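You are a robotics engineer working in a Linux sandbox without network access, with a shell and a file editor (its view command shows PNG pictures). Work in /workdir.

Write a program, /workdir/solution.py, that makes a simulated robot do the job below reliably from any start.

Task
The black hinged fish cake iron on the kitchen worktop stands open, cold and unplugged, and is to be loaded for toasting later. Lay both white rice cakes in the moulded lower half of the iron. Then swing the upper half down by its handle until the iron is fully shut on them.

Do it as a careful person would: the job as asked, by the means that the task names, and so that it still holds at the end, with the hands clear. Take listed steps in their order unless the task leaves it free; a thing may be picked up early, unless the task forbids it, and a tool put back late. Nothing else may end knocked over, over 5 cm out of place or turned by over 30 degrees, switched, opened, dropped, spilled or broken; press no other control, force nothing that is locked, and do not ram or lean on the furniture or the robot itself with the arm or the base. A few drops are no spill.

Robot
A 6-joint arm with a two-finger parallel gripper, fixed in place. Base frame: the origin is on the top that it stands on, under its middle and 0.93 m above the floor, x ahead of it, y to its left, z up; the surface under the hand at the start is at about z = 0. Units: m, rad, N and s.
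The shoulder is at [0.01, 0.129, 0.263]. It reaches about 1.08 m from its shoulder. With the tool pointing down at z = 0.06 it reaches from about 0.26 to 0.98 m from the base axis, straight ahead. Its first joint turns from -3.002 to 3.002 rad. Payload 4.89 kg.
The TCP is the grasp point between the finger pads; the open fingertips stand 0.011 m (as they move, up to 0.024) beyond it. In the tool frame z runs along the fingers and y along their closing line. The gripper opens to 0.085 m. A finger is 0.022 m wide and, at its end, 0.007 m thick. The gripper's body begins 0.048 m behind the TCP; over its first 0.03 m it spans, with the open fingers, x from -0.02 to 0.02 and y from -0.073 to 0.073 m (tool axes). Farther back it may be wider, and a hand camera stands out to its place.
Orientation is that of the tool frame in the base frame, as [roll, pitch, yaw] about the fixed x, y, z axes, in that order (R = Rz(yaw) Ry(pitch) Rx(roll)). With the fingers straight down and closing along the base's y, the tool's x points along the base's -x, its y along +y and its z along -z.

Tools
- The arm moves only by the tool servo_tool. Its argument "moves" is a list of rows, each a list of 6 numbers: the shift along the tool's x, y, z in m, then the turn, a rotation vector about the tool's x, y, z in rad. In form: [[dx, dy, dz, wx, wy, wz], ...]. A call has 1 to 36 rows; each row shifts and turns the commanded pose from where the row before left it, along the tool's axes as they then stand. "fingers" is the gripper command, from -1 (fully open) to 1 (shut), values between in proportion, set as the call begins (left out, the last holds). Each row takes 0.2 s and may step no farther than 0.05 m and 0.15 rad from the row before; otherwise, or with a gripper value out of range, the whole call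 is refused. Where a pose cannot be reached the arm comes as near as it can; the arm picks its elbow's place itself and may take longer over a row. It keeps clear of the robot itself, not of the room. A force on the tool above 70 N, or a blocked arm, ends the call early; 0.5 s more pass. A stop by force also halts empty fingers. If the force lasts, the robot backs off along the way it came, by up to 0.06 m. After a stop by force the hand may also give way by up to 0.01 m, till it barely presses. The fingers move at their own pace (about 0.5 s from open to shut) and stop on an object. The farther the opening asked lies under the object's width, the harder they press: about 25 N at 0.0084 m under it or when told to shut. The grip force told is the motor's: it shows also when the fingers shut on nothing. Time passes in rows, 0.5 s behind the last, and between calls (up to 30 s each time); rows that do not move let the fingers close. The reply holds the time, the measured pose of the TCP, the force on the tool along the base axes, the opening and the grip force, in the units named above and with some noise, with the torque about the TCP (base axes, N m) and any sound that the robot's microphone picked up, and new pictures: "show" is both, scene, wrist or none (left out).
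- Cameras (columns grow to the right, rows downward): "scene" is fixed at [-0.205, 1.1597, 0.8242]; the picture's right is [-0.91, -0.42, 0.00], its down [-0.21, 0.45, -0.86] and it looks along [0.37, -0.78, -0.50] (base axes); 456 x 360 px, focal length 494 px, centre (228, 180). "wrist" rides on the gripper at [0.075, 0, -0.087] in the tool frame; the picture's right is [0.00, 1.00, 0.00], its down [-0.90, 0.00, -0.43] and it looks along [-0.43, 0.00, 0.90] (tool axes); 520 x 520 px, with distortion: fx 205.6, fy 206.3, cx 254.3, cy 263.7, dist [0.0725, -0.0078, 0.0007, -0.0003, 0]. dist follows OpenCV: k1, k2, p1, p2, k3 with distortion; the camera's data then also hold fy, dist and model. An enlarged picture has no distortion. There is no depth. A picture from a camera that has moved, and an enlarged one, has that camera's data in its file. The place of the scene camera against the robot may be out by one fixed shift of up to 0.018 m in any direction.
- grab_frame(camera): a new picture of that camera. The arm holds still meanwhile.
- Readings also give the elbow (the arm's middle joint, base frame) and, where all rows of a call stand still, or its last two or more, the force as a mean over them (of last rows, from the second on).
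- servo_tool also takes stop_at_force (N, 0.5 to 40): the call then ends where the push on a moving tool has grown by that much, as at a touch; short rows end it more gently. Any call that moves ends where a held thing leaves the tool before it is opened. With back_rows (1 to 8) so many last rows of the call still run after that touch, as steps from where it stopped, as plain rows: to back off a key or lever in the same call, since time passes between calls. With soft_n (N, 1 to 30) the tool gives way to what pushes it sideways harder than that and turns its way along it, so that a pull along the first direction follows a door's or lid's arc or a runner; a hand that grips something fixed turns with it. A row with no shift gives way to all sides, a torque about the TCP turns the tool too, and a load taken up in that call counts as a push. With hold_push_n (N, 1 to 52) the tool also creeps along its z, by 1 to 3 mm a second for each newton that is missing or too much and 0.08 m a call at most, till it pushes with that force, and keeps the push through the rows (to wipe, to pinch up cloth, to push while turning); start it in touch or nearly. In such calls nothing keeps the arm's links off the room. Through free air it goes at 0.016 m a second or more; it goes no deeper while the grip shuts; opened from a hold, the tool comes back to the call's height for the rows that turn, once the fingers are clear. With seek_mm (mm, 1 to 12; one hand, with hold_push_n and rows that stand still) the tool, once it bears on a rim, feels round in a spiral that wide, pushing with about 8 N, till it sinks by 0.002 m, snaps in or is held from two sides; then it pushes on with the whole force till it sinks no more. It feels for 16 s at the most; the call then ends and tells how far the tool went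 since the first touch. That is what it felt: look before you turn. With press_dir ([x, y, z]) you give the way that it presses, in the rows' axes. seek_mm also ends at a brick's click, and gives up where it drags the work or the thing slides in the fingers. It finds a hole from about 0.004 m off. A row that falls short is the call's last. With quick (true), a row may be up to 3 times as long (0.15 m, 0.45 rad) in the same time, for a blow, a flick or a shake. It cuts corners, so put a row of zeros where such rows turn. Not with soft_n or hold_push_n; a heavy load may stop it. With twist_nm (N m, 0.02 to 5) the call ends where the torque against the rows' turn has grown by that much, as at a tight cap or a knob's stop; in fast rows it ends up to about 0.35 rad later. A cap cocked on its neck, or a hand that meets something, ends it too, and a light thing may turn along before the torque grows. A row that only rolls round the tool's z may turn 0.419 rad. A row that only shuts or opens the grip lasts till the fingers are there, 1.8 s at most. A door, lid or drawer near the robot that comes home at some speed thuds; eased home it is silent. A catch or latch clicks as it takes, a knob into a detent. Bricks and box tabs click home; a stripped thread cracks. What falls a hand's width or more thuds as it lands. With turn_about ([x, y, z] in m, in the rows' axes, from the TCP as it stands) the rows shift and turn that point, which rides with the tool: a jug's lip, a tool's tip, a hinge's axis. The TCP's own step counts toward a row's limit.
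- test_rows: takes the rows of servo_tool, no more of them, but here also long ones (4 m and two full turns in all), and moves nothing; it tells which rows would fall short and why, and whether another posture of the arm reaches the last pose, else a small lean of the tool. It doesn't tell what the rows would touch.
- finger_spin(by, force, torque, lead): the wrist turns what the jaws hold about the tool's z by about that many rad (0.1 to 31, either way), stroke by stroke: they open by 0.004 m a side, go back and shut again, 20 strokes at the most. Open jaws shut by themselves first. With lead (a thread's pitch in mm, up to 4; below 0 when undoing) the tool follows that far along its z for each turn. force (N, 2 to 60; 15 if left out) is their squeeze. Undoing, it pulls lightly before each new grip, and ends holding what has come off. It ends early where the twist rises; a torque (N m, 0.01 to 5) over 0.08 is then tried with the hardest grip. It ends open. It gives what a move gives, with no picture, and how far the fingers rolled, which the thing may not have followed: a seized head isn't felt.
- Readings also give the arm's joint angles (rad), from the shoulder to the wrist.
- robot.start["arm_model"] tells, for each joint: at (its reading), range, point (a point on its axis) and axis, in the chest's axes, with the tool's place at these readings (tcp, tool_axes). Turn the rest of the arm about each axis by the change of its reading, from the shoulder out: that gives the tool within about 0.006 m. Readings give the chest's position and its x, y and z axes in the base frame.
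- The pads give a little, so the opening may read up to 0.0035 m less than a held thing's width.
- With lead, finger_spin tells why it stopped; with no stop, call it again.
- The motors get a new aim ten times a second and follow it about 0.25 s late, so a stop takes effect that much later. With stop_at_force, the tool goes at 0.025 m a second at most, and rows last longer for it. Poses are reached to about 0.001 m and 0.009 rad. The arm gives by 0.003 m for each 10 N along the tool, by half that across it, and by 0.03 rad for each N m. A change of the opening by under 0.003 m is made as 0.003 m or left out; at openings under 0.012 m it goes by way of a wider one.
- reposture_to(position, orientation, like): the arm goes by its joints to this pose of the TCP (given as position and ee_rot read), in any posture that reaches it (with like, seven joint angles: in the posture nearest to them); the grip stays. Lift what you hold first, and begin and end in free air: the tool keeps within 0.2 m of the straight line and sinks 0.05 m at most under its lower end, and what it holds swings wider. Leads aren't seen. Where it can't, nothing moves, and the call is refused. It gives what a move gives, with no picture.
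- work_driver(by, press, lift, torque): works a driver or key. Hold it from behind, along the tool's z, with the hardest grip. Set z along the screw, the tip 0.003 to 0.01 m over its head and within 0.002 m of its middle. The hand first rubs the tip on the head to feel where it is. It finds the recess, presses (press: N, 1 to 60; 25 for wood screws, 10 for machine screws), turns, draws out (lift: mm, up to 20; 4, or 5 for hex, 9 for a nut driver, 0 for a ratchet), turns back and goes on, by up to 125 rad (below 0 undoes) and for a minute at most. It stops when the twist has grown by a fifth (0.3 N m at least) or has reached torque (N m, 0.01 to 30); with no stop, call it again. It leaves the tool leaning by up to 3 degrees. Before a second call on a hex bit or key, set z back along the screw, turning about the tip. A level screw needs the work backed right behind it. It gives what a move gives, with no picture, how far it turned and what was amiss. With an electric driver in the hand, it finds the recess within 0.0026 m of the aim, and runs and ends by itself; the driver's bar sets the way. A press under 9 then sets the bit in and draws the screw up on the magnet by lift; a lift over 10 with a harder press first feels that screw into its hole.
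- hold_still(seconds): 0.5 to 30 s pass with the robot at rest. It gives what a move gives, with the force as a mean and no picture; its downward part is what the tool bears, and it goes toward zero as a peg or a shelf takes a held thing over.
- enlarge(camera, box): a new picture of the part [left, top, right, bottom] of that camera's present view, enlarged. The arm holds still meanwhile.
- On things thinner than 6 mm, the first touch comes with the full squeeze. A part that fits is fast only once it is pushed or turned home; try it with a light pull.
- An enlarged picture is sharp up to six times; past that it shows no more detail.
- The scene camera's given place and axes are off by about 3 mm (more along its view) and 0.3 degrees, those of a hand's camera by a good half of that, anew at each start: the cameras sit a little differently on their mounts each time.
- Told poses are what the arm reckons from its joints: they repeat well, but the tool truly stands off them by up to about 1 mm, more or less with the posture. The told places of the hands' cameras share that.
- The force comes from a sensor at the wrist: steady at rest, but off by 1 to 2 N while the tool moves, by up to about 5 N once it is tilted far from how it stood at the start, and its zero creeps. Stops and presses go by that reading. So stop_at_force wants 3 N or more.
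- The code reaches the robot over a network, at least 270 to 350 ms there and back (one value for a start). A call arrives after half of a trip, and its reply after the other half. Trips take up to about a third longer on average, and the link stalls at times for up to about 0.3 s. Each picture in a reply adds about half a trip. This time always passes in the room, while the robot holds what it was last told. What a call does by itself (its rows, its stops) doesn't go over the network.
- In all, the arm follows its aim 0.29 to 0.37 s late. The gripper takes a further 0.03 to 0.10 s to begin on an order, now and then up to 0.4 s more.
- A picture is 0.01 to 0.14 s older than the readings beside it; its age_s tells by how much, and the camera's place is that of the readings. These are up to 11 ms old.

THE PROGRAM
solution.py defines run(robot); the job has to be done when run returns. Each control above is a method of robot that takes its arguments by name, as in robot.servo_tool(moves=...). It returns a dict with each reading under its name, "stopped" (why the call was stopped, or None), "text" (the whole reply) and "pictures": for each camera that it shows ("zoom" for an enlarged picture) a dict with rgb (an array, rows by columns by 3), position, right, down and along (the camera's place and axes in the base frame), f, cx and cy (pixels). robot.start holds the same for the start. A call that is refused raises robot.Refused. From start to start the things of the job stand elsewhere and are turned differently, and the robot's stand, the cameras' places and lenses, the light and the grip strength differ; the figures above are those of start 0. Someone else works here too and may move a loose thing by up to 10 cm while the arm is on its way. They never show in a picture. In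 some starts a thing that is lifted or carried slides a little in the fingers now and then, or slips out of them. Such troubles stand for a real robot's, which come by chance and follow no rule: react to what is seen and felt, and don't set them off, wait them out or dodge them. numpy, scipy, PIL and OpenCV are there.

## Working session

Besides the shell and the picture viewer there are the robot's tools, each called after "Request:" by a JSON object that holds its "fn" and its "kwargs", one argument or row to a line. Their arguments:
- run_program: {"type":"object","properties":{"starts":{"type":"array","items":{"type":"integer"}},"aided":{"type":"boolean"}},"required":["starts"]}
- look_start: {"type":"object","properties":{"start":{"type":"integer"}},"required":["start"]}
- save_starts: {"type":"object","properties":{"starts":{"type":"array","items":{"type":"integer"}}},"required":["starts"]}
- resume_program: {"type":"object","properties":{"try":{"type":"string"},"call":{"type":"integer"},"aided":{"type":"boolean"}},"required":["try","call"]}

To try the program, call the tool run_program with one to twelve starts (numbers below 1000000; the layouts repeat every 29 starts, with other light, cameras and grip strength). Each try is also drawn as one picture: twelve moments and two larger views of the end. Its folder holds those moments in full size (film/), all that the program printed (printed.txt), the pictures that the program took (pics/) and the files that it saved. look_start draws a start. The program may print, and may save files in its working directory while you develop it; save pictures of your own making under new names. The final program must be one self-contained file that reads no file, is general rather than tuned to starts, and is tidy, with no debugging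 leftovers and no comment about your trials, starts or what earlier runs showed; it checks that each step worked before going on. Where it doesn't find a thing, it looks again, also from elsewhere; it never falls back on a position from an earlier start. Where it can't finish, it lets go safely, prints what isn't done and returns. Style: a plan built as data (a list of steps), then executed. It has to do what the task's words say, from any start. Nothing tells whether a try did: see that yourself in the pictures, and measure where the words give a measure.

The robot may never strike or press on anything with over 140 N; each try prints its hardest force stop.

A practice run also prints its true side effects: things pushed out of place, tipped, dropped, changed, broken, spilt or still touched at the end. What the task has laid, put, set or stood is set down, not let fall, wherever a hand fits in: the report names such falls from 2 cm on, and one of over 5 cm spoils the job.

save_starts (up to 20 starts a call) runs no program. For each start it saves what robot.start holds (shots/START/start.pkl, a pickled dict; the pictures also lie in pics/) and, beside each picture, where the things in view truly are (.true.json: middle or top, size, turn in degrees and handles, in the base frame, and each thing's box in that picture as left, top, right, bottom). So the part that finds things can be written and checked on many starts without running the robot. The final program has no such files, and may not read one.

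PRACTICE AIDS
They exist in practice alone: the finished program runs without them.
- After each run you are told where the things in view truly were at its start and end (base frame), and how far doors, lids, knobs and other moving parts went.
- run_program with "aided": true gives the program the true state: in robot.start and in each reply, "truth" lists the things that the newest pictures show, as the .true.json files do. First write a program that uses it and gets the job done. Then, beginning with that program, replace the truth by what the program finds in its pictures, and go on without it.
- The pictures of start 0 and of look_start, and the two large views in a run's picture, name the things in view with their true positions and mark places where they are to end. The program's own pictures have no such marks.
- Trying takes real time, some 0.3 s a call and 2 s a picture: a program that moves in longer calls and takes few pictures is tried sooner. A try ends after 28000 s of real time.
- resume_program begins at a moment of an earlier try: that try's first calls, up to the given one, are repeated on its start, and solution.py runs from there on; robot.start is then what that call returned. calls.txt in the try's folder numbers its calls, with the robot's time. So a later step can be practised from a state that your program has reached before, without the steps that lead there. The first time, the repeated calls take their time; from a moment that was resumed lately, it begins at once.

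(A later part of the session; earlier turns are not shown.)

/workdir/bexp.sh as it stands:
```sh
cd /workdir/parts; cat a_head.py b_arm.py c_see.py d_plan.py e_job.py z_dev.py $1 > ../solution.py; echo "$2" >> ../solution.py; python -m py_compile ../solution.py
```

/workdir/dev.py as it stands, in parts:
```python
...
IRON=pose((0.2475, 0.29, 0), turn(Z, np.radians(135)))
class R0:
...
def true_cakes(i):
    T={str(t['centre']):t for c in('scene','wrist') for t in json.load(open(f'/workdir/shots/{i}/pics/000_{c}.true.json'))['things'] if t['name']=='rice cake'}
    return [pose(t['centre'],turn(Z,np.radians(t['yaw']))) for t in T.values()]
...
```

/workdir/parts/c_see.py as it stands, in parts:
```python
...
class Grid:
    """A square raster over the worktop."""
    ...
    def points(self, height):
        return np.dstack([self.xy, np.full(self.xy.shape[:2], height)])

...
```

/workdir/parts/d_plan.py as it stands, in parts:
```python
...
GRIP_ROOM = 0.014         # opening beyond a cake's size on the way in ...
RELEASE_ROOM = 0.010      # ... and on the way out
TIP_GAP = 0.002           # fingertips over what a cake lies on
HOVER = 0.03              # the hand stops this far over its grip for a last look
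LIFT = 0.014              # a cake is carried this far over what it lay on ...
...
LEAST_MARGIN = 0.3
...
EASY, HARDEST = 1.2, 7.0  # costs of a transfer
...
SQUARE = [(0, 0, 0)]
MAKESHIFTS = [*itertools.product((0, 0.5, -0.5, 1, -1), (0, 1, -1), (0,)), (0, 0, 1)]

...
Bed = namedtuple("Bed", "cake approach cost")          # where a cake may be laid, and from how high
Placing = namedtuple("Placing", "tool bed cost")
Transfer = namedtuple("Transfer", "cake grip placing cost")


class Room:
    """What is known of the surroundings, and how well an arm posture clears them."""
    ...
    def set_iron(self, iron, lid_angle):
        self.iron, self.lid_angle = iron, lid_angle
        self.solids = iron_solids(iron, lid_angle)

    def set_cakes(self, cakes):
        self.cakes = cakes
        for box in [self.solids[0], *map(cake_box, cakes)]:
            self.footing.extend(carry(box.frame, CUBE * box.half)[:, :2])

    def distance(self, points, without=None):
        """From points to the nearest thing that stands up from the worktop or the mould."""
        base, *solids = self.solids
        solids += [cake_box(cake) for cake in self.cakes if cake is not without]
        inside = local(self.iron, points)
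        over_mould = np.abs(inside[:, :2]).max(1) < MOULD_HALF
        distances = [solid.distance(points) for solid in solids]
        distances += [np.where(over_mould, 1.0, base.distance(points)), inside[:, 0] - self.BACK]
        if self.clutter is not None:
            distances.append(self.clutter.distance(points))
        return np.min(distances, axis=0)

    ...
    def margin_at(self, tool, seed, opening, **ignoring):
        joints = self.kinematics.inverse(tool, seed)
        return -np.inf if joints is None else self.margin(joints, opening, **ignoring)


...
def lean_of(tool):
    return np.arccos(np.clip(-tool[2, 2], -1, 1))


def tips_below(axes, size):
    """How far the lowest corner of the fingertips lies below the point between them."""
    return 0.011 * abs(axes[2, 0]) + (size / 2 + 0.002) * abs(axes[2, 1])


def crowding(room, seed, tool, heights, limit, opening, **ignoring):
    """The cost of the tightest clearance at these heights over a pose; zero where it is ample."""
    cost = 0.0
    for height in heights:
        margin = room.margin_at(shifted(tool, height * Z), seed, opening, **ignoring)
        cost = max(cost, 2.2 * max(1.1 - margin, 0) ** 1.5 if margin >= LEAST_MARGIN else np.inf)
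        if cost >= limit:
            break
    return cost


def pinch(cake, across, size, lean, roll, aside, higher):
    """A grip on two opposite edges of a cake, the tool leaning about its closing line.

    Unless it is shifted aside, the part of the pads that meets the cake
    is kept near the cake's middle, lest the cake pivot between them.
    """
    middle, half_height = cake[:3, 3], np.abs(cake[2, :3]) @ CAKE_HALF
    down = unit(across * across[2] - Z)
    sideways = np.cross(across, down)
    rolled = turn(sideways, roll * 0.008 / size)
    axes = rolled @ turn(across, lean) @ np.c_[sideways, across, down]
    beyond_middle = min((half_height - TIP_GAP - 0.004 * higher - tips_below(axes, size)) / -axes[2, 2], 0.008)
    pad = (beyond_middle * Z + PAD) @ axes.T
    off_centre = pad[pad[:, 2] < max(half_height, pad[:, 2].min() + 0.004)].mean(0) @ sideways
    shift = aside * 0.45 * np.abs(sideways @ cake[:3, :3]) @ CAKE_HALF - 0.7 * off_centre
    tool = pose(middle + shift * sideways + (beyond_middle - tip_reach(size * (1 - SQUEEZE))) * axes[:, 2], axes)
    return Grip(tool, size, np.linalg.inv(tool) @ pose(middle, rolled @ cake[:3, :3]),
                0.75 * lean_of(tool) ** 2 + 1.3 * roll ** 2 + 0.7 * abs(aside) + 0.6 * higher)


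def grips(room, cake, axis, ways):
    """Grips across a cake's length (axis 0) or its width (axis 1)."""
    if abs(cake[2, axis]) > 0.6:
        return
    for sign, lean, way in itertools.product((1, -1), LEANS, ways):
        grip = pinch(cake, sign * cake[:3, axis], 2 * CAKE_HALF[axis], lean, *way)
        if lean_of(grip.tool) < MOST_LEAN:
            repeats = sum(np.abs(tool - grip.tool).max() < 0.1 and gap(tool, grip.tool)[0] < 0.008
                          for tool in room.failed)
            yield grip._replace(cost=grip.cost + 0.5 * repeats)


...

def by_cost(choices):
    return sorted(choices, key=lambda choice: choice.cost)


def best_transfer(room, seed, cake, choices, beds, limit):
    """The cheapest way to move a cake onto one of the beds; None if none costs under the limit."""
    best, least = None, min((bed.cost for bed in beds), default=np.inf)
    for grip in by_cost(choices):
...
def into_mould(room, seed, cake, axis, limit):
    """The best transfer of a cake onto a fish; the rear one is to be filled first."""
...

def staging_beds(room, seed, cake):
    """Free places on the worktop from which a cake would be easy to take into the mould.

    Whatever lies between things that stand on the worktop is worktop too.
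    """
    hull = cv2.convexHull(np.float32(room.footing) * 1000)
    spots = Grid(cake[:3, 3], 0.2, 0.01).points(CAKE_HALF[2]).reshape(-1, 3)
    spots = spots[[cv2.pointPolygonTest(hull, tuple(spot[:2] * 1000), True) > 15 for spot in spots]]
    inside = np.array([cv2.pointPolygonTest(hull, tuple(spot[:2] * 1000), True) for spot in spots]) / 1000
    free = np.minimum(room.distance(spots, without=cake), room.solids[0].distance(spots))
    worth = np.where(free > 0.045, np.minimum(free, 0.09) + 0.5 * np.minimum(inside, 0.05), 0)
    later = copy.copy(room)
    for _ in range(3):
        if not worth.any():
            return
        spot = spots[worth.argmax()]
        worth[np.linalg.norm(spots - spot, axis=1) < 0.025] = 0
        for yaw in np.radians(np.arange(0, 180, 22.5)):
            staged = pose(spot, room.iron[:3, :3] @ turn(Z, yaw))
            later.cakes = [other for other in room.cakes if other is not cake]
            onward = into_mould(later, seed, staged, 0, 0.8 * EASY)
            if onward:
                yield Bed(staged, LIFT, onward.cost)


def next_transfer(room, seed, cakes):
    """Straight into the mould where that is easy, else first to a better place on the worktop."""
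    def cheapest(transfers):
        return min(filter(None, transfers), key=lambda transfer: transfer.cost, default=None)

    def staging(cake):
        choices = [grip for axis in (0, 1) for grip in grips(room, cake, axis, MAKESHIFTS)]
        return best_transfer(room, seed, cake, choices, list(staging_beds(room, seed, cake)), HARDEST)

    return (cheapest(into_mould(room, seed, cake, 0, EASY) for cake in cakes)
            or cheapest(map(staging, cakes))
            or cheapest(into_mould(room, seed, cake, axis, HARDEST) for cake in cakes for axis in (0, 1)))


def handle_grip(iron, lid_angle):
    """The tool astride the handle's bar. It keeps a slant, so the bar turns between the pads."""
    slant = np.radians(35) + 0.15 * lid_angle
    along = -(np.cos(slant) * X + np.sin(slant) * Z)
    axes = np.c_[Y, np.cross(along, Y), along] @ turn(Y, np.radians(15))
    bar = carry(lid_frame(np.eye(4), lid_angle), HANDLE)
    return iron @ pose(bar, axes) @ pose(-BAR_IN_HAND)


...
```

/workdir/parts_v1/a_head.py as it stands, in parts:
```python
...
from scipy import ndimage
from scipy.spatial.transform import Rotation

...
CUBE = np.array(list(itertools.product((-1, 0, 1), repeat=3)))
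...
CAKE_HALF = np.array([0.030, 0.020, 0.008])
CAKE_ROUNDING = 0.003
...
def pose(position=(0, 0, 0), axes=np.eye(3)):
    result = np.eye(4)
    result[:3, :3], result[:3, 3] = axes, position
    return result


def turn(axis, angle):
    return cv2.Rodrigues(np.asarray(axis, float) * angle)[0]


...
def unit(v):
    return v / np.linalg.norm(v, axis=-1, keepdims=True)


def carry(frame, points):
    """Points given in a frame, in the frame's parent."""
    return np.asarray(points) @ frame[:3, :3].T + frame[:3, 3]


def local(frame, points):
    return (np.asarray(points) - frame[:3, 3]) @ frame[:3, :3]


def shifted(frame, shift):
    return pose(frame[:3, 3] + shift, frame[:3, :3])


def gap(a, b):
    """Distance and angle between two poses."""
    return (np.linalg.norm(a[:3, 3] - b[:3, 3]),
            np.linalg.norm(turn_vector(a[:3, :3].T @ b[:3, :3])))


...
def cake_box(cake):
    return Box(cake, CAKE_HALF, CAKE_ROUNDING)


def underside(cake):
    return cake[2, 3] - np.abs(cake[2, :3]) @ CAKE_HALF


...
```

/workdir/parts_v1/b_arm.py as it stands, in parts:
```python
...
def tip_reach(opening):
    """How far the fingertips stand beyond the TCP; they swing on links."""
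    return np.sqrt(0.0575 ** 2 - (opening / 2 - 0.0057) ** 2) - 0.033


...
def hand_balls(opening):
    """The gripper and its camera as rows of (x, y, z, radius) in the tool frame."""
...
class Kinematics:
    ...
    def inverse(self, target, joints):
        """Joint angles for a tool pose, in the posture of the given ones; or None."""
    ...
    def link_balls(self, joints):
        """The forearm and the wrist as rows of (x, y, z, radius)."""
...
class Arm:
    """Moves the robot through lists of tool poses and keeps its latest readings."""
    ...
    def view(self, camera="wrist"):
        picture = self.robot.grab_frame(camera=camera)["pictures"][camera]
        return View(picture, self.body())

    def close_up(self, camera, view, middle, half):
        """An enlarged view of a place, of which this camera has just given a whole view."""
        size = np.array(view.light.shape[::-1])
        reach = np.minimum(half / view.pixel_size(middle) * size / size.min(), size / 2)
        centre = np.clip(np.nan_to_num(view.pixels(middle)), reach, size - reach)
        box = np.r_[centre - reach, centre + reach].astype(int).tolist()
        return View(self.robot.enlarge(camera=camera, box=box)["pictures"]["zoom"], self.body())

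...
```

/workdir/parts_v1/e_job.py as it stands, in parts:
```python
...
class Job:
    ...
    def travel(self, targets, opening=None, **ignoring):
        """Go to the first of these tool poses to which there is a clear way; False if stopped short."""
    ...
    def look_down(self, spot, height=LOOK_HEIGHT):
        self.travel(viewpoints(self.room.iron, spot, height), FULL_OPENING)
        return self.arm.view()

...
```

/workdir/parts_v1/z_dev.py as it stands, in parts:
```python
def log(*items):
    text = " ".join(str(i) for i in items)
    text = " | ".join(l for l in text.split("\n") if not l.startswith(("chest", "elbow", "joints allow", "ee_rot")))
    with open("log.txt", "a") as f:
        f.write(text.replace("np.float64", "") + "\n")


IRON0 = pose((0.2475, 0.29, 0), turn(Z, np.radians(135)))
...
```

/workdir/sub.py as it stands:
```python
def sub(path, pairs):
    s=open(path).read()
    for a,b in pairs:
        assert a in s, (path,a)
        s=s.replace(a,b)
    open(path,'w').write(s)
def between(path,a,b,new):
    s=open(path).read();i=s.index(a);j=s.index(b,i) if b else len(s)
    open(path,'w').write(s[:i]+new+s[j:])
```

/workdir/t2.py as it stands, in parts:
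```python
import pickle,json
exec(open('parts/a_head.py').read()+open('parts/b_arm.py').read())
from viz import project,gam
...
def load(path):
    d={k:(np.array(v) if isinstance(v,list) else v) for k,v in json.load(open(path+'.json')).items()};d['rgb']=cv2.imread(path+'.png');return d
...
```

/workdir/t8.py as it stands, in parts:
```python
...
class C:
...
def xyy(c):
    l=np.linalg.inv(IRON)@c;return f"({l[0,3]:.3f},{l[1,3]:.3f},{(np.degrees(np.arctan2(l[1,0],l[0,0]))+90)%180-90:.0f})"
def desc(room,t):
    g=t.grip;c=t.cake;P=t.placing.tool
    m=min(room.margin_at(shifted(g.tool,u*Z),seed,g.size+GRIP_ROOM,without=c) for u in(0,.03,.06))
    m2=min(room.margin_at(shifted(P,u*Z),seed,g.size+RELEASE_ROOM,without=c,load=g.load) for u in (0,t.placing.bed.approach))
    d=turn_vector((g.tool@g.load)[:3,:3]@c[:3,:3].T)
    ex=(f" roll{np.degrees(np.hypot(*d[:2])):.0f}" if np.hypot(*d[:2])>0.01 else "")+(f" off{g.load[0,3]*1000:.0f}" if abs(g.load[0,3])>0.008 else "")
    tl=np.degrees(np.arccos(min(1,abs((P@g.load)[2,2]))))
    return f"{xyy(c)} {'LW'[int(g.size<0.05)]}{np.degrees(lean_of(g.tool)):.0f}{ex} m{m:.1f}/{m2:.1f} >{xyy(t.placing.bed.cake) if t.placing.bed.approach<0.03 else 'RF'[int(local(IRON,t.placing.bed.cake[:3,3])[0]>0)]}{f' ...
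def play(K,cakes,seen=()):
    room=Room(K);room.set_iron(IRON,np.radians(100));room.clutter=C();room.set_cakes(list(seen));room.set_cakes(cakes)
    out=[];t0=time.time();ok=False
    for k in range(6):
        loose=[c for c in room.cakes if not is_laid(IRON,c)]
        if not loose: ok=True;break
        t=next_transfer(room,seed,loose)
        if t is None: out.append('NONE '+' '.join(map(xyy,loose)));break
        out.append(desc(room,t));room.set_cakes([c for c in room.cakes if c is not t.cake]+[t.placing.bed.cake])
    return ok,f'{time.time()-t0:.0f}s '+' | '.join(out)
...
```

```bash
cd /workdir && python - <<'E'
exec(open('sub.py').read())
P='parts/d_plan.py'
sub(P,[
("TIP_GAP = 0.002 ","PUSH_OPENING = 0.004\nTIP_GAP = 0.002 "),
("""Transfer = namedtuple("Transfer", "cake grip placing cost")
""","""Transfer = namedtuple("Transfer", "cake grip placing cost")
Push = namedtuple("Push", "cake tool stroke cost")
"""),
("MAKESHIFTS = [*itertools.product((0, 0.5, -0.5, 1, -1), (0, 1, -1), (0,)), (0, 0, 1)]","MAKESHIFTS = [*itertools.product((0, 1, -1), (0, 1, -1), (0,)), (0, 0, 1)]"),
("roll * 0.008 / size","roll * 0.005 / size"),
("1.3 * roll ** 2","0.7 * abs(roll)"),
("""    def distance(self, points, without=None):""","""    def inland(self, points):
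        \"\"\"How far points surely lie inside the worktop, which spans all that has stood on it.\"\"\"
        planes = ConvexHull(self.footing).equations
        return -(np.asarray(points)[..., :2] @ planes[:, :2].T + planes[:, 2]).max(-1)

    def distance(self, points, without=None):"""),
("""def by_cost(choices):
    return sorted(choices, key=lambda choice: choice.cost)
""","""def by_cost(choices):
    return sorted(choices, key=lambda choice: choice.cost)


def cheapest(choices):
    return min(filter(None, choices), key=lambda choice: choice.cost, default=None)
"""),
])
between(P,'def staging_beds','def handle_grip','''def staging_beds(room, seed, cake):
    """Free places on the worktop from which a cake would be easy to take into the mould."""
    spots = Grid(cake[:3, 3], 0.2, 0.008).points(CAKE_HALF[2]).reshape(-1, 3)
    free = np.minimum(room.distance(spots, without=cake), room.solids[0].distance(spots))
    inland = room.inland(spots)
    worth = np.where((free > 0.045) & (inland > 0.012), np.minimum(free, 0.085) + np.minimum(inland, 0.08) / 2
                     - np.abs(local(room.iron, spots)[:, 0]) / 4, -np.inf)
    later = copy.copy(room)
    later.cakes = [other for other in room.cakes if other is not cake]
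    for rank in range(3):
        if worth.max() == -np.inf:
            return
        spot = spots[worth.argmax()]
        worth[np.linalg.norm(spots - spot, axis=1) < 0.025] = -np.inf
        for yaw in np.radians(np.arange(0, 180, 22.5)):
            staged = pose(spot, room.iron[:3, :3] @ turn(Z, yaw))
            onward = into_mould(later, seed, staged, 0, 0.8 * EASY)
            if onward:
                yield Bed(staged, LIFT, onward.cost + 0.15 * rank)


def via_worktop(room, seed, cake):
    choices = [grip for axis in (0, 1) for grip in grips(room, cake, axis, MAKESHIFTS)]
    return best_transfer(room, seed, cake, choices, list(staging_beds(room, seed, cake)), HARDEST)


def strokes(room, seed, cake):
    """Shifts that would slide a cake to where the fingers get at it, each with the cost of that grip."""
    later = copy.copy(room)
    later.cakes = [other for other in room.cakes if other is not cake]
    edge = cake[:3, np.abs(cake[2, :3]).argmin()]
    outline = carry(cake, CUBE * (CAKE_HALF - CAKE_ROUNDING))
    for angle, length in itertools.product(np.radians(np.arange(0, 360, 30)), (0.035, 0.07)):
        stroke = length * turn(Z, angle) @ unit(edge * (1, 1, 0))
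        clear = [later.distance(outline + share * stroke).min() for share in (0, 0.5, 1)]
        if min(clear) > min(clear[0], 0.008) - 0.002 and room.inland(cake[:3, 3] + stroke) > 0.012:
            cost = 2 * EASY
            for grip in by_cost(g for axis in (0, 1) for g in grips(room, shifted(cake, stroke), axis, SQUARE)):
                if grip.cost < cost:
                    cost = min(cost, grip.cost + crowding(later, seed, grip.tool, (0,), cost, grip.size + GRIP_ROOM))
            if cost < 2 * EASY:
                yield stroke, cost + 0.5 * abs(np.sin(2 * angle))


def best_push(room, seed, cake):
    """The cheapest way to slide a cake out of a tight place with the shut fingers; or None."""
    best, limit = None, HARDEST
    quarters = np.radians(np.arange(0, 360, 90))
    for stroke, onward in strokes(room, seed, cake):
        ahead = unit(stroke)
        heading = np.c_[ahead, np.cross(Z, ahead), Z]
        behind = np.abs(ahead @ cake[:3, :3]) @ CAKE_HALF + 0.024
        for forward, sideways, spin in itertools.product((0, 0.25, 0.5, -0.25), (0, 0.3, -0.3, 0.6, -0.6), quarters):
            axes = heading @ turn(Y, forward) @ turn(X, np.pi + sideways) @ turn(Z, spin)
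            tips = np.r_[cake[:2, 3], max(underside(cake), 0) + 2 * TIP_GAP + tips_below(axes, 0.014)]
            tool = pose(tips - behind * ahead - tip_reach(PUSH_OPENING) * axes[:, 2], axes)
            cost = EASY + onward + 0.75 * lean_of(tool) ** 2 + repeats(room, tool)
            if cost < limit:
                end = shifted(tool, stroke + 0.012 * ahead)
                cost += crowding(room, seed, tool, (0, HOVER, 2 * HOVER), limit - cost, PUSH_OPENING)
                cost += crowding(room, seed, end, (0, HOVER), limit - cost, PUSH_OPENING, without=cake)
                if cost < limit:
                    best, limit = Push(cake, tool, stroke + 0.012 * ahead, cost), cost
    return best


def next_move(room, seed, cakes):
    """Straight into the mould where that is easy, else first to a better place on the worktop."""
    move = (cheapest(into_mould(room, seed, cake, 0, EASY) for cake in cakes)
            or cheapest(via_worktop(room, seed, cake) for cake in cakes))
    if move and move.cost < 1.5 * EASY:
        return move
    return cheapest([move, *(best_push(room, seed, cake) for cake in cakes),
                     *(into_mould(room, seed, cake, axis, HARDEST) for cake in cakes for axis in (0, 1))])


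''')
sub(P,[("""            repeats = sum(np.abs(tool - grip.tool).max() < 0.1 and gap(tool, grip.tool)[0] < 0.008
                          for tool in room.failed)
            yield grip._replace(cost=grip.cost + 0.5 * repeats)
""","""            yield grip._replace(cost=grip.cost + repeats(room, grip.tool))
"""),
("def pinch(cake",'''def repeats(room, tool):
    """The cost of trying again what has failed."""
    return 0.4 * sum(np.abs(failed - tool).max() < 0.1 and gap(failed, tool)[0] < 0.006 for failed in room.failed)


def pinch(cake'''),
("""    cost = 0.0
    for height in heights:
        margin = room.margin_at(shifted(tool, height * Z), seed, opening, **ignoring)
        cost = max(cost, 2.2 * max(1.1 - margin, 0) ** 1.5 if margin >= LEAST_MARGIN else np.inf)
        if cost >= limit:
            break
""","""    cost = 0.0
    for height in heights:
        if cost < limit:
            margin = room.margin_at(shifted(tool, height * Z), seed, opening, **ignoring)
            cost = max(cost, 2.2 * max(1.1 - margin, 0) ** 1.5 if margin >= LEAST_MARGIN else np.inf)
""")])
sub('parts/a_head.py',[("from scipy.spatial.transform","from scipy.spatial import ConvexHull\nfrom scipy.spatial.transform")])
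sub('t8.py',[("t=next_transfer(room,seed,loose)","t=next_move(room,seed,loose)"),
("        out.append(desc(room,t));","""        if isinstance(t,Push):
            m=room.margin_at(t.tool,seed,PUSH_OPENING);n=shifted(t.cake,unit(t.stroke)*(np.linalg.norm(t.stroke)-0.012))
            out.append(f"{xyy(t.cake)} PUSH lean{np.degrees(lean_of(t.tool)):.0f} m{m:.1f} >{xyy(n)} c{t.cost:.1f}");room.set_cakes([c for c in room.cakes if c is not t.cake]+[n]);continue
        out.append(desc(room,t));""")])
E
python t8.py 1 3 6 11 12 20 23
cat > t15.py <<'E'
from t8 import *
K=Arm(R0(11)).kinematics
rs=np.random.RandomState(int(sys.argv[1]));n=0
laid=IRON@pose((-0.034,0,0.046),turn(Z,np.pi/2))
room=Room(K);room.set_iron(IRON,np.radians(100));room.clutter=C()
while n<int(sys.argv[2]):
    att=[np.eye(3),np.eye(3),turn(X,np.pi/2)][rs.randint(3)]
    R=turn(Z,rs.uniform(0,np.pi))@att
    c=IRON@pose((rs.uniform(-0.075,0.11),rs.uniform(-0.24,-0.12),np.abs(R[2])@CAKE_HALF),R)
    if room.distance(carry(c,CUBE*CAKE_HALF)).min()<0.001: continue
    n+=1
    ok,s=play(K,[laid,c],true_cakes(rs.randint(29)))
    print('EDGE' if c[2,3]>0.01 else 'flat',ok,s,flush=True)
E
(python t15.py 1 14 > o1.txt &  python t15.py 2 14 > o2.txt; wait); cat o1.txt o2.txt
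```

```text
1 6s (0.070,-0.150,-90) W24 m2.0/1.0 >(0.070,-0.161,-22) c1.0 | (0.070,-0.161,-22) L32 m1.0/1.1 >R c0.6 | (-0.020,-0.181,-50) W24 m1.0/1.5 >(0.025,-0.181,-90) c0.6 | (0.025,-0.181,-90) L16 m1.2/1.2 >F c0.1
3 4s (0.065,-0.176,38) L32 m2.2/1.1 >R c0.5 | (-0.033,-0.166,17) L32 m0.7/2.1 >(0.029,-0.183,45) c1.4 | (0.029,-0.183,45) L16 m1.2/1.2 >F c0.1
6 5s (0.109,-0.221,87) L32 m2.2/1.1 >R c0.5 | (-0.051,-0.178,15) W41 roll7 m1.2/1.5 >(0.034,-0.183,-90) c1.7 | (0.034,-0.183,-90) L16 m1.5/1.2 >F c0.1
11 3s (0.085,-0.150,25) L32 m2.2/1.1 >R c0.5 | NONE (-0.047,-0.150,83)
12 3s (0.065,-0.151,43) L32 m1.3/1.1 >R c0.5 | (-0.035,-0.188,-38) W32 m1.1/1.3 >(0.027,-0.182,-90) c0.9 | (0.027,-0.182,-90) L16 m1.3/1.2 >F c0.1
20 5s (0.099,-0.277,35) L32 m2.0/1.1 >R c0.5 | (0.025,-0.143,-24) W33 roll7 m0.9/2.2 >(0.059,-0.188,0) c1.5 | (0.059,-0.188,0) L16 m1.4/1.2 >F c0.1
23 4s (0.101,-0.260,-28) L32 m2.0/1.1 >R c0.5 | (0.070,-0.150,-90) W24 m2.0/1.9 >(0.070,-0.183,0) c0.4 | (0.070,-0.183,0) L16 m1.7/1.2 >F c0.1
flat True 0s (0.098,-0.225,-1) L16 m2.4/1.2 >F c0.1
flat True 0s (-0.041,-0.199,17) L32 m0.8/1.0 >F c1.1
flat True 4s (0.003,-0.158,-83) W32 m1.2/1.3 >(0.025,-0.169,-90) c1.2 | (0.025,-0.169,-90) L16 m0.7/1.2 >F c0.6
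flat True 5s (-0.070,-0.160,-22) W40 m0.9/1.3 >(0.038,-0.188,-68) c1.3 | (0.038,-0.188,-68) L16 m1.4/1.2 >F c0.1
flat True 5s (0.099,-0.147,78) W8 m1.2/1.3 >(0.059,-0.186,0) c0.1 | (0.059,-0.186,0) L16 m1.3/1.2 >F c0.1
flat True 4s (-0.058,-0.178,-36) W48 m1.1/1.6 >(0.033,-0.189,-90) c1.5 | (0.033,-0.189,-90) L16 m1.6/1.2 >F c0.1
flat True 0s (0.078,-0.207,-31) L16 m1.9/1.2 >F c0.1
flat True 4s (0.035,-0.159,-59) W24 m2.2/2.1 >(0.052,-0.188,-45) c0.4 | (0.052,-0.188,-45) L16 m1.2/1.2 >F c0.1
flat True 0s (-0.021,-0.223,36) L24 m1.0/1.3 >F c0.6
flat True 5s (-0.069,-0.165,74) L40 m0.7/1.2 >(0.027,-0.182,-90) c1.5 | (0.027,-0.182,-90) L16 m1.3/1.2 >F c0.1
flat True 0s (0.008,-0.213,54) L16 m1.1/1.2 >F c0.1
flat False 7s NONE (-0.071,-0.159,23)
flat True 0s (0.016,-0.234,48) L16 m0.5/1.2 >F c1.1
flat True 0s (0.054,-0.228,-74) L16 m2.4/1.2 >F c0.1
flat True 0s (-0.046,-0.156,58) L40 m1.2/0.9 >F tilt10 c1.2
EDGE True 19s (0.076,-0.158,-66) PUSH lean22 m1.2 >(0.012,-0.186,-66) c1.4 | (0.012,-0.186,-66) PUSH lean22 m1.2 >(-0.020,-0.201,-66) c1.6 | (-0.020,-0.201,-66) L40 m1.2/1.0 >F tilt30 c1.9
flat True 0s (0.058,-0.209,-74) L16 m2.4/1.2 >F c0.1
EDGE True 7s (0.004,-0.228,12) L40 m1.5/1.8 >(0.032,-0.189,22) tilt10 c1.8 | (0.032,-0.189,22) L16 m1.1/1.2 >F c0.1
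flat True 0s (-0.033,-0.227,-73) L32 m0.8/1.0 >F c1.2
flat True 0s (0.012,-0.216,63) L16 m1.3/1.2 >F c0.1
flat True 0s (0.048,-0.166,-37) L16 m0.6/1.2 >F c0.8
flat True 6s (-0.048,-0.138,22) L32 roll5 m0.4/2.3 >(0.026,-0.189,45) c3.5 | (0.026,-0.189,45) L16 m1.2/1.2 >F c0.1
flat True 4s (-0.012,-0.172,-20) W24 m0.9/2.1 >(0.033,-0.183,-68) c0.7 | (0.033,-0.183,-68) L16 m1.2/1.2 >F c0.1
flat True 0s (0.012,-0.207,64) L16 m1.0/1.2 >F c0.2
EDGE False 42s (0.100,-0.141,-33) PUSH lean22 m1.2 >(0.069,-0.157,-33) c2.1 | (0.069,-0.157,-33) PUSH lean37 m1.0 >(0.050,-0.186,-33) c1.7 | (0.050,-0.186,-33) PUSH lean22 m1.2 >(0.069,-0.157,-33) c1.7 | (0.069,-0.157,-33) PUSH lean37 m1.0 >(0.050,-0.186,-33) c1.7 | (0.050,-0.186,-33) PUSH lean22 m1.2 >(0.069,-0.157,-33) c1.7 | (0.069,-0.157,-33) PUSH lean37 m1.0 >(0.050,-0.186,-33) c1.7
flat True 0s (0.063,-0.188,40) L16 m2.4/1.2 >F c0.1
EDGE True 12s (0.018,-0.156,-11) PUSH lean34 m1.1 >(0.084,-0.132,-11) c2.1 | (0.084,-0.132,-11) L40 m1.2/1.1 >(0.061,-0.189,22) tilt10 c1.8 | (0.061,-0.189,22) L16 m2.4/1.2 >F c0.1
EDGE True 6s (0.103,-0.189,87) L40 m1.5/1.8 >(0.057,-0.189,0) tilt10 c1.8 | (0.057,-0.189,0) L16 m1.4/1.2 >F c0.1
```

```bash
cd /workdir && cat > t14.py <<'E'
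from t8 import *
K=Arm(R0(11)).kinematics
room=Room(K);room.set_iron(IRON,np.radians(100));room.clutter=C();cs=true_cakes(11);room.set_cakes(cs);c=[c for c in cs if local(IRON,c[:3,3])[0]<0][0];room.set_cakes([c])
S=list(strokes(room,seed,c))
print([((s@IRON[:3,:3]).round(3)[:2],round(k,2)) for s,k in S])
R=[];cake=c
for stroke,onward in S:
        ahead = unit(stroke)
        heading = np.c_[ahead, np.cross(Z, ahead), Z]
        behind = np.abs(ahead @ cake[:3, :3]) @ CAKE_HALF + 0.024
        for forward, sideways, spin in itertools.product((0, 0.25, 0.5, 0.75,-0.25), (0, 0.3, -0.3, 0.6, -0.6), np.radians(np.arange(0,360,45))):
            axes = heading @ turn(Y, forward) @ turn(X, np.pi + sideways) @ turn(Z, spin)
            tips = np.r_[cake[:2, 3], max(underside(cake), 0) + 2 * TIP_GAP + tips_below(axes, 0.014)]
            tool = pose(tips - behind * ahead - tip_reach(PUSH_OPENING) * axes[:, 2], axes)
            ms=[room.margin_at(shifted(tool,u*Z),seed,PUSH_OPENING) for u in(0,.03,.06)]
            R.append((min(ms),(stroke@IRON[:3,:3]).round(3)[:2],forward,sideways,round(np.degrees(spin)),np.round(ms,2),tool))
R.sort(key=lambda r:-r[0])
for r in R[:10]:
    T=r[-1];j=K.inverse(T,seed);h=hand_balls(PUSH_OPENING);L=K.link_balls(j)
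    cen=np.vstack([carry(T,h[:,:3]),L[:,:3]]);rad=np.r_[h[:,3],L[:,3]];cl=room.distance(cen)-rad;k=np.argsort(cl)[:2]
    print(r[1:-1],[(int(i),local(IRON,cen[i]).round(3),round(rad[i],3),round(cl[i],4)) for i in k])
E
python t14.py | sed 's/np.float64//g;s/array//g'
```

```text
[(([ 0.069, -0.009]), (0.23))]
(([ 0.069, -0.009]), 0.75, 0, 135, ([0.26, 0.85, 1.07])) [(23, ([-0.071, -0.146,  0.02 ]), (0.004), (0.0021)), (30, ([-0.066, -0.149,  0.026]), (0.007), (0.0029))]
(([ 0.069, -0.009]), 0.75, 0, 225, ([0.26, 0.85, 1.25])) [(2, ([-0.071, -0.149,  0.02 ]), (0.004), (0.0021)), (9, ([-0.066, -0.147,  0.026]), (0.007), (0.0029))]
(([ 0.069, -0.009]), 0.75, 0, 45, ([0.26, 0.85, 1.25])) [(29, ([-0.071, -0.149,  0.02 ]), (0.004), (0.0021)), (33, ([-0.066, -0.147,  0.026]), (0.007), (0.0029))]
(([ 0.069, -0.009]), 0.75, 0, 180, ([0.24, 0.82, 1.13])) [(23, ([-0.073, -0.153,  0.019]), (0.004), (0.0027)), (2, ([-0.072, -0.141,  0.019]), (0.004), (0.0027))]
(([ 0.069, -0.009]), 0.75, 0, 0, ([0.24, 0.82, 1.21])) [(8, ([-0.073, -0.153,  0.019]), (0.004), (0.0027)), (29, ([-0.072, -0.141,  0.019]), (0.004), (0.0027))]
(([ 0.069, -0.009]), 0.75, 0.3, 225, ([0.24, 0.97, 0.97])) [(2, ([-0.073, -0.154,  0.019]), (0.004), (0.0024)), (9, ([-0.067, -0.154,  0.026]), (0.007), (0.0027))]
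(([ 0.069, -0.009]), 0.75, 0.3, 45, ([0.23, 0.97, 0.97])) [(29, ([-0.073, -0.154,  0.019]), (0.004), (0.0024)), (33, ([-0.067, -0.154,  0.026]), (0.007), (0.0027))]
(([ 0.069, -0.009]), 0.75, 0.3, 0, ([0.21, 1.37, 1.37])) [(60, ([-0.057, -0.159,  0.248]), (0.066), (0.0034)), (12, ([-0.073, -0.163,  0.026]), (0.007), (0.0037))]
(([ 0.069, -0.009]), 0.75, 0.3, 135, ([0.18, 0.37, 0.37])) [(30, ([-0.068, -0.157,  0.024]), (0.007), (0.0015)), (23, ([-0.072, -0.151,  0.019]), (0.004), (0.0019))]
(([ 0.069, -0.009]), 0.75, 0.3, 315, ([0.18, 1.56, 1.74])) [(12, ([-0.068, -0.157,  0.024]), (0.007), (0.0015)), (8, ([-0.072, -0.151,  0.019]), (0.004), (0.0019))]
```

```bash
cd /workdir && python - <<'E'
exec(open('sub.py').read())
P='parts/d_plan.py'
between(P,'def best_push','def handle_grip','''def best_push(room, seed, cake, limit):
    """The cheapest way to slide a cake out of a tight place with the shut fingers; or None."""
    best = None
    for stroke, onward in strokes(room, seed, cake):
        ahead = unit(stroke)
        heading = np.c_[ahead, np.cross(Z, ahead), Z]
        half_length, _, half_height = np.abs(heading.T @ cake[:3, :3]) @ CAKE_HALF
        stroke = stroke + PUSH_GAP * ahead
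        for forward, sideways, spin in itertools.product(
                (0, 0.2, 0.4, 0.6, 0.8, -0.3), (0, 0.3, -0.3, 0.6, -0.6), np.radians(np.arange(0, 360, 90))):
            axes = heading @ turn(Y, forward) @ turn(X, np.pi + sideways) @ turn(Z, spin)
            height = 2 * TIP_GAP + tips_below(axes, 0.014)
            behind = (half_length + PUSH_GAP + 0.011 / np.cos(forward)
                      + max(2 * half_height - height, 0) * np.tan(max(forward, 0)))
            tips = np.r_[cake[:2, 3], max(underside(cake), 0) + height] - behind * ahead
            tool = pose(tips - tip_reach(PUSH_OPENING) * axes[:, 2], axes)
            cost = EASY + onward + 0.75 * lean_of(tool) ** 2 + repeats(room, tool)
            cost += crowding(room, seed, tool, (0, HOVER, 2 * HOVER), limit - cost, PUSH_OPENING)
            cost += crowding(room, seed, shifted(tool, stroke), (0, HOVER), limit - cost, PUSH_OPENING, without=cake)
            if cost < limit:
                best, limit = Push(cake, tool, stroke, cost), cost
    return best


def next_move(room, seed, cakes):
    """Straight into the mould where that is easy, else first to a better place on the worktop."""
    move = (cheapest(into_mould(room, seed, cake, 0, EASY) for cake in cakes)
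            or cheapest(via_worktop(room, seed, cake) for cake in cakes))
    if move and move.cost < 2 * EASY:
        return move
    return cheapest([move, *(best_push(room, seed, cake, HARDEST) for cake in cakes),
                     *(into_mould(room, seed, cake, axis, HARDEST) for cake in cakes for axis in (0, 1))])


''')
sub(P,[("PUSH_OPENING = 0.004\n","PUSH_OPENING = 0.004\nPUSH_GAP = 0.008          # the fingers come down this far behind a cake that they push\n")])
sub('t8.py',[("np.linalg.norm(t.stroke)-0.012","np.linalg.norm(t.stroke)-PUSH_GAP")])
E
python t8.py 11; (python t15.py 1 24 > o1.txt &  python t15.py 2 24 > o2.txt; wait); cat o1.txt o2.txt | grep -E 'False|PUSH|EDGE|c[2-9]\.'
```

```text
11 4s (0.085,-0.150,25) L32 m2.2/1.1 >R c0.5 | NONE (-0.047,-0.150,83)
flat False 7s NONE (-0.071,-0.159,23)
EDGE True 19s (0.076,-0.158,-66) PUSH lean24 m1.0 >(0.012,-0.186,-66) c1.5 | (0.012,-0.186,-66) L24 m1.4/1.3 >(0.035,-0.186,22) tilt10 c2.0 | (0.035,-0.186,22) L16 m1.2/1.2 >F c0.1
EDGE True 7s (0.004,-0.228,12) L40 m1.5/1.8 >(0.032,-0.189,22) tilt10 c1.8 | (0.032,-0.189,22) L16 m1.1/1.2 >F c0.1
flat True 7s (-0.048,-0.138,22) L32 roll5 m0.4/2.3 >(0.026,-0.189,45) c3.5 | (0.026,-0.189,45) L16 m1.2/1.2 >F c0.1
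EDGE True 13s (0.100,-0.141,-33) PUSH lean24 m1.0 >(0.069,-0.157,-33) c2.2 | (0.069,-0.157,-33) L8 m0.8/1.6 >(0.052,-0.185,22) tilt30 c2.4 | (0.052,-0.185,22) L16 m1.9/1.2 >F c0.1
EDGE True 11s (0.018,-0.156,-11) PUSH lean34 m1.1 >(0.084,-0.132,-11) c2.1 | (0.084,-0.132,-11) L40 m1.2/1.1 >(0.061,-0.189,22) tilt10 c1.8 | (0.061,-0.189,22) L16 m2.4/1.2 >F c0.1
EDGE True 7s (0.103,-0.189,87) L40 m1.5/1.8 >(0.057,-0.189,0) tilt10 c1.8 | (0.057,-0.189,0) L16 m1.4/1.2 >F c0.1
flat False 4s NONE (-0.070,-0.161,-75)
EDGE True 5s (0.078,-0.191,-15) L40 m1.3/1.1 >(0.038,-0.185,45) tilt10 c1.9 | (0.038,-0.185,45) L16 m1.7/1.2 >F c0.1
EDGE True 5s (0.103,-0.162,69) L40 m1.1/1.8 >(0.058,-0.185,0) tilt10 c1.8 | (0.058,-0.185,0) L16 m1.2/1.2 >F c0.1
EDGE False 4s NONE (-0.035,-0.143,66)
```

```bash
cd /workdir && cat > t14.py <<'E'
from t8 import *
K=Arm(R0(11)).kinematics
room=Room(K);room.set_iron(IRON,np.radians(100));room.clutter=C();cs=true_cakes(11);room.set_cakes(cs);c=[c for c in cs if local(IRON,c[:3,3])[0]<0][0];room.set_cakes([c])
S=list(strokes(room,seed,c))
R=[];cake=c
for stroke,onward in S:
        ahead = unit(stroke)
        heading = np.c_[ahead, np.cross(Z, ahead), Z]
        half_length, _, half_height = np.abs(heading.T @ cake[:3, :3]) @ CAKE_HALF
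        for forward, sideways, spin in itertools.product((0.2, 0.4, 0.6,0.8), (0, 0.3, -0.3, 0.6, -0.6), np.radians(np.arange(0,360,45))):
            axes = heading @ turn(Y, -forward) @ turn(X, np.pi + sideways) @ turn(Z, spin) if 0 else heading @ turn(Y, forward) @ turn(X, np.pi + sideways) @ turn(Z, spin)
            height = 2 * TIP_GAP + tips_below(axes, 0.014)
            behind = (half_length + PUSH_GAP + 0.011 / np.cos(forward) + max(2 * half_height - height, 0) * np.tan(max(forward, 0)))
            tips = np.r_[cake[:2, 3], max(underside(cake), 0) + height] - behind * ahead
            tool = pose(tips - tip_reach(PUSH_OPENING) * axes[:, 2], axes)
            ms=[room.margin_at(shifted(tool,u*Z),seed,PUSH_OPENING) for u in(0,.03,.06)]+[room.margin_at(shifted(tool,stroke),seed,PUSH_OPENING,without=c)]
            R.append((min(ms),forward,sideways,round(np.degrees(spin)),np.round(ms,2),tool))
R.sort(key=lambda r:-r[0])
for r in R[:8]:
    T=r[-1];j=K.inverse(T,seed);h=hand_balls(PUSH_OPENING);L=K.link_balls(j)
    cen=np.vstack([carry(T,h[:,:3]),L[:,:3]]);rad=np.r_[h[:,3],L[:,3]];cl=room.distance(cen)-rad;k=np.argsort(cl)[:2]
    print(r[1:-1],[(int(i),local(IRON,cen[i]).round(3),round(rad[i],3),round(cl[i],4)) for i in k])
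print(local(IRON,K.forward(j)[1]).round(3))
print(local(IRON,L[[0,13,19,24,28],:3]).round(3))
E
python t14.py | sed 's/np.float64//g;s/array//g'
```

```text
(0.8, 0, 225, ([0.27, 1.18, 1.53, 1.15])) [(9, ([-0.067, -0.146,  0.025]), (0.007), (0.0022)), (2, ([-0.073, -0.149,  0.02 ]), (0.004), (0.0029))]
(0.8, 0, 135, ([0.27, 1.18, 1.4 , 1.51])) [(30, ([-0.067, -0.149,  0.025]), (0.007), (0.0022)), (23, ([-0.073, -0.146,  0.02 ]), (0.004), (0.0029))]
(0.8, 0, 45, ([0.27, 1.18, 1.53, 1.15])) [(33, ([-0.067, -0.146,  0.025]), (0.007), (0.0022)), (29, ([-0.073, -0.149,  0.02 ]), (0.004), (0.0029))]
(0.8, 0.3, 225, ([0.24, 1.1 , 1.1 , 1.51])) [(9, ([-0.068, -0.154,  0.025]), (0.007), (0.0019)), (2, ([-0.074, -0.154,  0.019]), (0.004), (0.0031))]
(0.8, 0.3, 45, ([0.24, 1.1 , 1.1 , 0.83])) [(33, ([-0.068, -0.154,  0.025]), (0.007), (0.0019)), (29, ([-0.074, -0.154,  0.019]), (0.004), (0.0031))]
(0.8, 0, 180, ([0.23, 1.03, 1.3 , 0.83])) [(15, ([-0.023, -0.105,  0.065]), (0.012), (0.0032)), (30, ([-0.073, -0.155,  0.026]), (0.007), (0.004))]
(0.8, 0, 0, ([0.23, 1.03, 1.37, 0.55])) [(39, ([-0.023, -0.105,  0.065]), (0.012), (0.0032)), (12, ([-0.073, -0.155,  0.026]), (0.007), (0.004))]
(0.8, 0.3, 0, ([0.21, 1.32, 1.32, 0.42])) [(60, ([-0.051, -0.163,  0.242]), (0.066), (0.0033)), (12, ([-0.075, -0.162,  0.025]), (0.007), (0.0038))]
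[[-0.073  0.338  0.263]
 [ 0.065  0.342  0.263]
 [-0.057  0.047  0.573]
 [-0.051 -0.163  0.242]
 [ 0.076 -0.159  0.242]
 [ 0.014 -0.207  0.124]]
[[-0.057  0.047  0.573]
 [-0.051 -0.163  0.242]
 [ 0.076 -0.159  0.242]
 [ 0.079 -0.245  0.191]
 [ 0.034 -0.219  0.144]]
```

```bash
cd /workdir && python - <<'E'
exec(open('sub.py').read())
P='parts/d_plan.py'
between(P,'def best_push','def next_move','''def pushing_tool(cake, ahead, axes):
    """The tool with its shut fingers just behind a cake that is to be pushed this way."""
    height = max(underside(cake), 0) + 2 * TIP_GAP + tips_below(axes, 0.014)
    tool = pose([*cake[:2, 3], height] - 0.03 * ahead - tip_reach(PUSH_OPENING) * axes[:, 2], axes)
    balls = hand_balls(PUSH_OPENING)
    while (cake_box(cake).distance(carry(tool, balls[:, :3])) - balls[:, 3]).min() < PUSH_GAP:
        tool = shifted(tool, -0.002 * ahead)
    return tool


def best_push(room, seed, cake, limit):
    """The cheapest way to slide a cake out of a tight place; or None."""
    best = None
    for (stroke, onward), forward, sideways, spin in itertools.product(
            sorted(strokes(room, seed, cake), key=lambda pair: pair[1]), (0, 0.2, -0.3, 0.4, 0.6, 0.8),
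            (0, 0.3, -0.3, 0.6, -0.6), np.radians(np.arange(0, 360, 45))):
        ahead = unit(stroke)
        axes = np.c_[ahead, np.cross(Z, ahead), Z] @ turn(Y, forward) @ turn(X, np.pi + sideways) @ turn(Z, spin)
        cost = 1.5 * EASY + onward + 0.75 * lean_of(axes) ** 2 + 0.3 * abs(np.sin(2 * spin))
        if cost < limit:
            tool, stroke = pushing_tool(cake, ahead, axes), stroke + PUSH_GAP * ahead
            cost += repeats(room, tool) + crowding(room, seed, tool, (0, HOVER, 2 * HOVER), limit - cost, PUSH_OPENING)
            cost += crowding(room, seed, shifted(tool, stroke), (0, HOVER), limit - cost, PUSH_OPENING, without=cake)
            if cost < limit:
                best, limit = Push(cake, tool, stroke, cost), cost
    return best


''')
sub(P,[("PUSH_GAP = 0.008 ","PUSH_GAP = 0.007 "),("""*(best_push(room, seed, cake, HARDEST) for""","""*(best_push(room, seed, cake, move.cost if move else HARDEST) for""")])
E
python t8.py 11; (python t15.py 1 24 > o1.txt &  python t15.py 2 24 > o2.txt; wait); cat o1.txt o2.txt | grep -E 'False|PUSH|c[2-9]\.'
```

```text
11 4s (0.085,-0.150,25) L32 m2.2/1.1 >R c0.5 | NONE (-0.047,-0.150,83)
flat False 9s NONE (-0.071,-0.159,23)
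EDGE True 13s (0.076,-0.158,-66) PUSH lean24 m1.2 >(0.012,-0.186,-66) c2.1 | (0.012,-0.186,-66) L24 m1.4/1.3 >(0.035,-0.186,22) tilt10 c2.0 | (0.035,-0.186,22) L16 m1.2/1.2 >F c0.1
flat True 8s (-0.048,-0.138,22) L32 roll5 m0.4/2.3 >(0.026,-0.189,45) c3.5 | (0.026,-0.189,45) L16 m1.2/1.2 >F c0.1
EDGE True 7s (0.100,-0.141,-33) L32 roll5 m0.9/1.6 >(0.055,-0.187,0) tilt10 c2.6 | (0.055,-0.187,0) L16 m1.2/1.2 >F c0.1
EDGE True 6s (0.018,-0.156,-11) L32 m0.7/2.2 >(0.058,-0.184,45) tilt30 c2.4 | (0.058,-0.184,45) L16 m2.4/1.2 >F c0.1
flat False 4s NONE (-0.070,-0.161,-75)
EDGE False 5s NONE (-0.035,-0.143,66)
```

```bash
cd /workdir && cat > t14.py <<'E'
from t8 import *
K=Arm(R0(11)).kinematics
room=Room(K);room.set_iron(IRON,np.radians(100));room.clutter=C();cs=true_cakes(11);room.set_cakes(cs);c=[c for c in cs if local(IRON,c[:3,3])[0]<0][0]
laid=IRON@pose((-0.034,0,0.046),turn(Z,np.pi/2))
room.set_cakes([c,laid])
S=list(strokes(room,seed,c));print(S)
R=[];cake=c
for stroke,onward in S:
        ahead = unit(stroke)
        heading = np.c_[ahead, np.cross(Z, ahead), Z]
        for forward, sideways, spin in itertools.product((0.2, 0.4, 0.6,0.8,0.95), (0, 0.3, -0.3, 0.6, -0.6), np.radians(np.arange(0,360,45))):
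            axes = heading @ turn(Y, forward) @ turn(X, np.pi + sideways) @ turn(Z, spin)
            tool = pushing_tool(c,ahead,axes)
            ms=[room.margin_at(shifted(tool,u*Z),seed,PUSH_OPENING) for u in(0,.03,.06)]+[room.margin_at(shifted(tool,stroke),seed,PUSH_OPENING,without=c)]
            R.append((min(ms),forward,sideways,round(np.degrees(spin)),np.round(ms,2),tool))
R.sort(key=lambda r:-r[0])
for r in R[:8]:
    T=r[-1];j=K.inverse(T,seed);h=hand_balls(PUSH_OPENING);L=K.link_balls(j)
    cen=np.vstack([carry(T,h[:,:3]),L[:,:3]]);rad=np.r_[h[:,3],L[:,3]];cl=room.distance(cen)-rad;k=np.argsort(cl)[:2]
    print(r[1:-1],[(int(i),local(IRON,cen[i]).round(3),round(rad[i],3),round(cl[i],4)) for i in k])
E
python t14.py | sed 's/np.float64//g;s/array//g'; python - <<'E'
import re
s=open('/workdir/runs/009_start11/log.txt').read().split('transfer -4.29')[1]
for l in s.split('\n')[:12]: print(re.sub(r'\| (clock|moment|wrist_force)[^|]*','',l)[:330])
E
```

```text
[(([-0.0431,  0.0552,  0.    ]), (0.2339461783961924))]
(0.8, 0, 180, ([0.17, 0.72, 0.88, 0.78])) [(15, ([-0.029, -0.104,  0.065]), (0.012), (0.0024)), (18, ([-0.04 , -0.103,  0.076]), (0.012), (0.0047))]
(0.8, 0, 0, ([0.17, 0.72, 0.88, 0.55])) [(39, ([-0.029, -0.104,  0.065]), (0.012), (0.0024)), (36, ([-0.04 , -0.103,  0.076]), (0.012), (0.0047))]
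(0.95, 0, 180, ([0.07, 0.07, 0.07, 0.68])) [(27, ([-0.113, -0.148,  0.022]), (0.004), (0.0006)), (18, ([-0.041, -0.103,  0.069]), (0.012), (0.0012))]
(0.95, 0.3, 180, ([0.02, 0.21, 0.21, 1.33])) [(60, ([-0.041, -0.173,  0.223]), (0.066), (0.0004)), (27, ([-0.11 , -0.149,  0.022]), (0.004), (0.0017))]
(0.8, 0.3, 0, ([-0.1 ,  0.67,  0.67,  0.42])) [(60, ([-0.057, -0.16 ,  0.241]), (0.066), (-0.0016)), (0, ([-0.106, -0.15 ,  0.021]), (0.004), (0.0053))]
(0.8, 0, 225, ([-0.1 ,  0.22,  0.23,  1.01])) [(60, ([-0.051, -0.071,  0.216]), (0.066), (-0.0016)), (21, ([-0.108, -0.153,  0.016]), (0.004), (0.0019))]
(0.8, 0, 45, ([-0.1 ,  0.22,  0.23,  1.01])) [(60, ([-0.051, -0.071,  0.216]), (0.066), (-0.0017)), (6, ([-0.108, -0.153,  0.016]), (0.004), (0.0019))]
(0.8, 0, 135, ([-0.1 ,  0.04,  0.04,  1.51])) [(60, ([-0.051, -0.071,  0.216]), (0.066), (-0.0017)), (27, ([-0.11 , -0.153,  0.018]), (0.004), (0.0004))]
2175795189358 -1 0.04 40.37261706930502
follow 14 {'fingers': -0.4951761104700878} [0.0008 0.0047] clock: 113.7 | position: [0.3942, 0.3697, 0.099] | width: 0.0631 | grip_force: 0.2 | joint angles: [0.7, 0.656, 0.0, 1.623, 1.621, 1.852, 2.964]
follow 3 {} [0.0012 0.0053] clock: 115.3 | position: [0.3942, 0.3694, 0.0586] | width: 0.0631 | grip_force: 0.1 | joint angles: [0.7, 0.723, 0.0, 1.637, 1.7, 1.85, 2.965]
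VIEW 13
  truth [([0.385, 0.353, 0.008], -137.0, 0), ([0.226, 0.313, 0.046], -135.0, 0)]
hover base [0.3848 0.3497 0.008 ] yaw 43 tilt 0 iron [-0.0534 -0.1369] ((1.0), 1.0) 0.004704454754680033 0.0017831142925097733
follow 12 {'stop_at_force': 4} [0.0014 0.0036] clock: 119.5 | position: [0.3927, 0.365, 0.0285] | width: 0.0631 | grip_force: 0.1 | joint angles: [0.696, 0.766, 0.0, 1.658, 1.768, 1.852, 2.962]
fingers 0.0345 clock: 121.4 | position: [0.3928, 0.3653, 0.0294] | mean force: [1.16, -1.13, 4.47] | width: 0.036 | grip_force: 3.5 | joint angles: [0.696, 0.766, 0.0, 1.656, 1.765, 1.85, 2.962]
follow 7 {} [0.0013 0.0039] clock: 123.9 | position: [0.3924, 0.365, 0.1087] | width: 0.036 | grip_force: 2.9 | joint angles: [0.696, 0.632, 0.0, 1.635, 1.613, 1.852, 2.962]
follow 6 {} [0.0017 0.0027] clock: 126.5 | position: [0.2775, 0.2851, 0.1115] | width: 0.036 | grip_force: 3.4 | joint angles: [0.773, 0.415, 0.0, 2.032, 1.758, 1.915, 2.948]
VIEW 14
  truth [([0.272, 0.269, 0.091], -119.0, 3), ([0.226, 0.313, 0.046], -135.0, 0)]
```

```bash
cd /workdir && grep -h -o '{[^{]*"electric kettle"[^}]*}' shots/*/pics/000_*.true.json | head -2 | cut -c1-300; python - <<'E'
import json,glob
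for f in sorted(glob.glob('/workdir/shots/*/pics/*.true.json')):
    for t in json.load(open(f))['things']:
        if t['name'] in('electric kettle',): print(f,t);raise SystemExit
E
cat > parts/exp5.py <<'E'


def run(robot):
    job = Job(robot); arm = job.arm
    job.room.set_iron(IRON0, 1.745)
    job.look_down(carry(IRON0, (0.05, -0.17, 0)))
    import pickle
    out = []
    for lean in (0, 0.6):
        T = IRON0 @ pose((0.02, -0.17, 0.075), turn(Y, lean) @ turn(X, np.pi))
        job.travel([T], 0.054)
        v = arm.view("scene")
        out.append((arm.joints, arm.opening))
        arm.close_up("scene", v, carry(IRON0, (-0.02, -0.17, 0.2)), 0.22)
    pickle.dump(out, open("joints.pkl", "wb"))
E
sh bexp.sh exp5.py ""
```

```text
{"name": "electric kettle", "centre": [0.5, 0.302, 0.092], "size": [0.234, 0.116, 0.159], "yaw": -135.0, "tilt": 0, "foot_top_z": [0.012, 0.171], "handles": [[0.576, 0.378, 0.107]], "box": [96, 186, 170, 249]}
{"name": "electric kettle", "centre": [0.5, 0.302, 0.092], "size": [0.234, 0.116, 0.159], "yaw": -135.0, "tilt": 0, "foot_top_z": [0.012, 0.171], "handles": [[0.576, 0.378, 0.107]], "box": [231, 255, 286, 327]}
/workdir/shots/10/pics/000_scene.true.json {'name': 'electric kettle', 'centre': [0.5, 0.302, 0.092], 'size': [0.234, 0.116, 0.159], 'yaw': -135.0, 'tilt': 0, 'foot_top_z': [0.012, 0.171], 'handles': [[0.576, 0.378, 0.107]], 'box': [96, 186, 170, 249]}
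```

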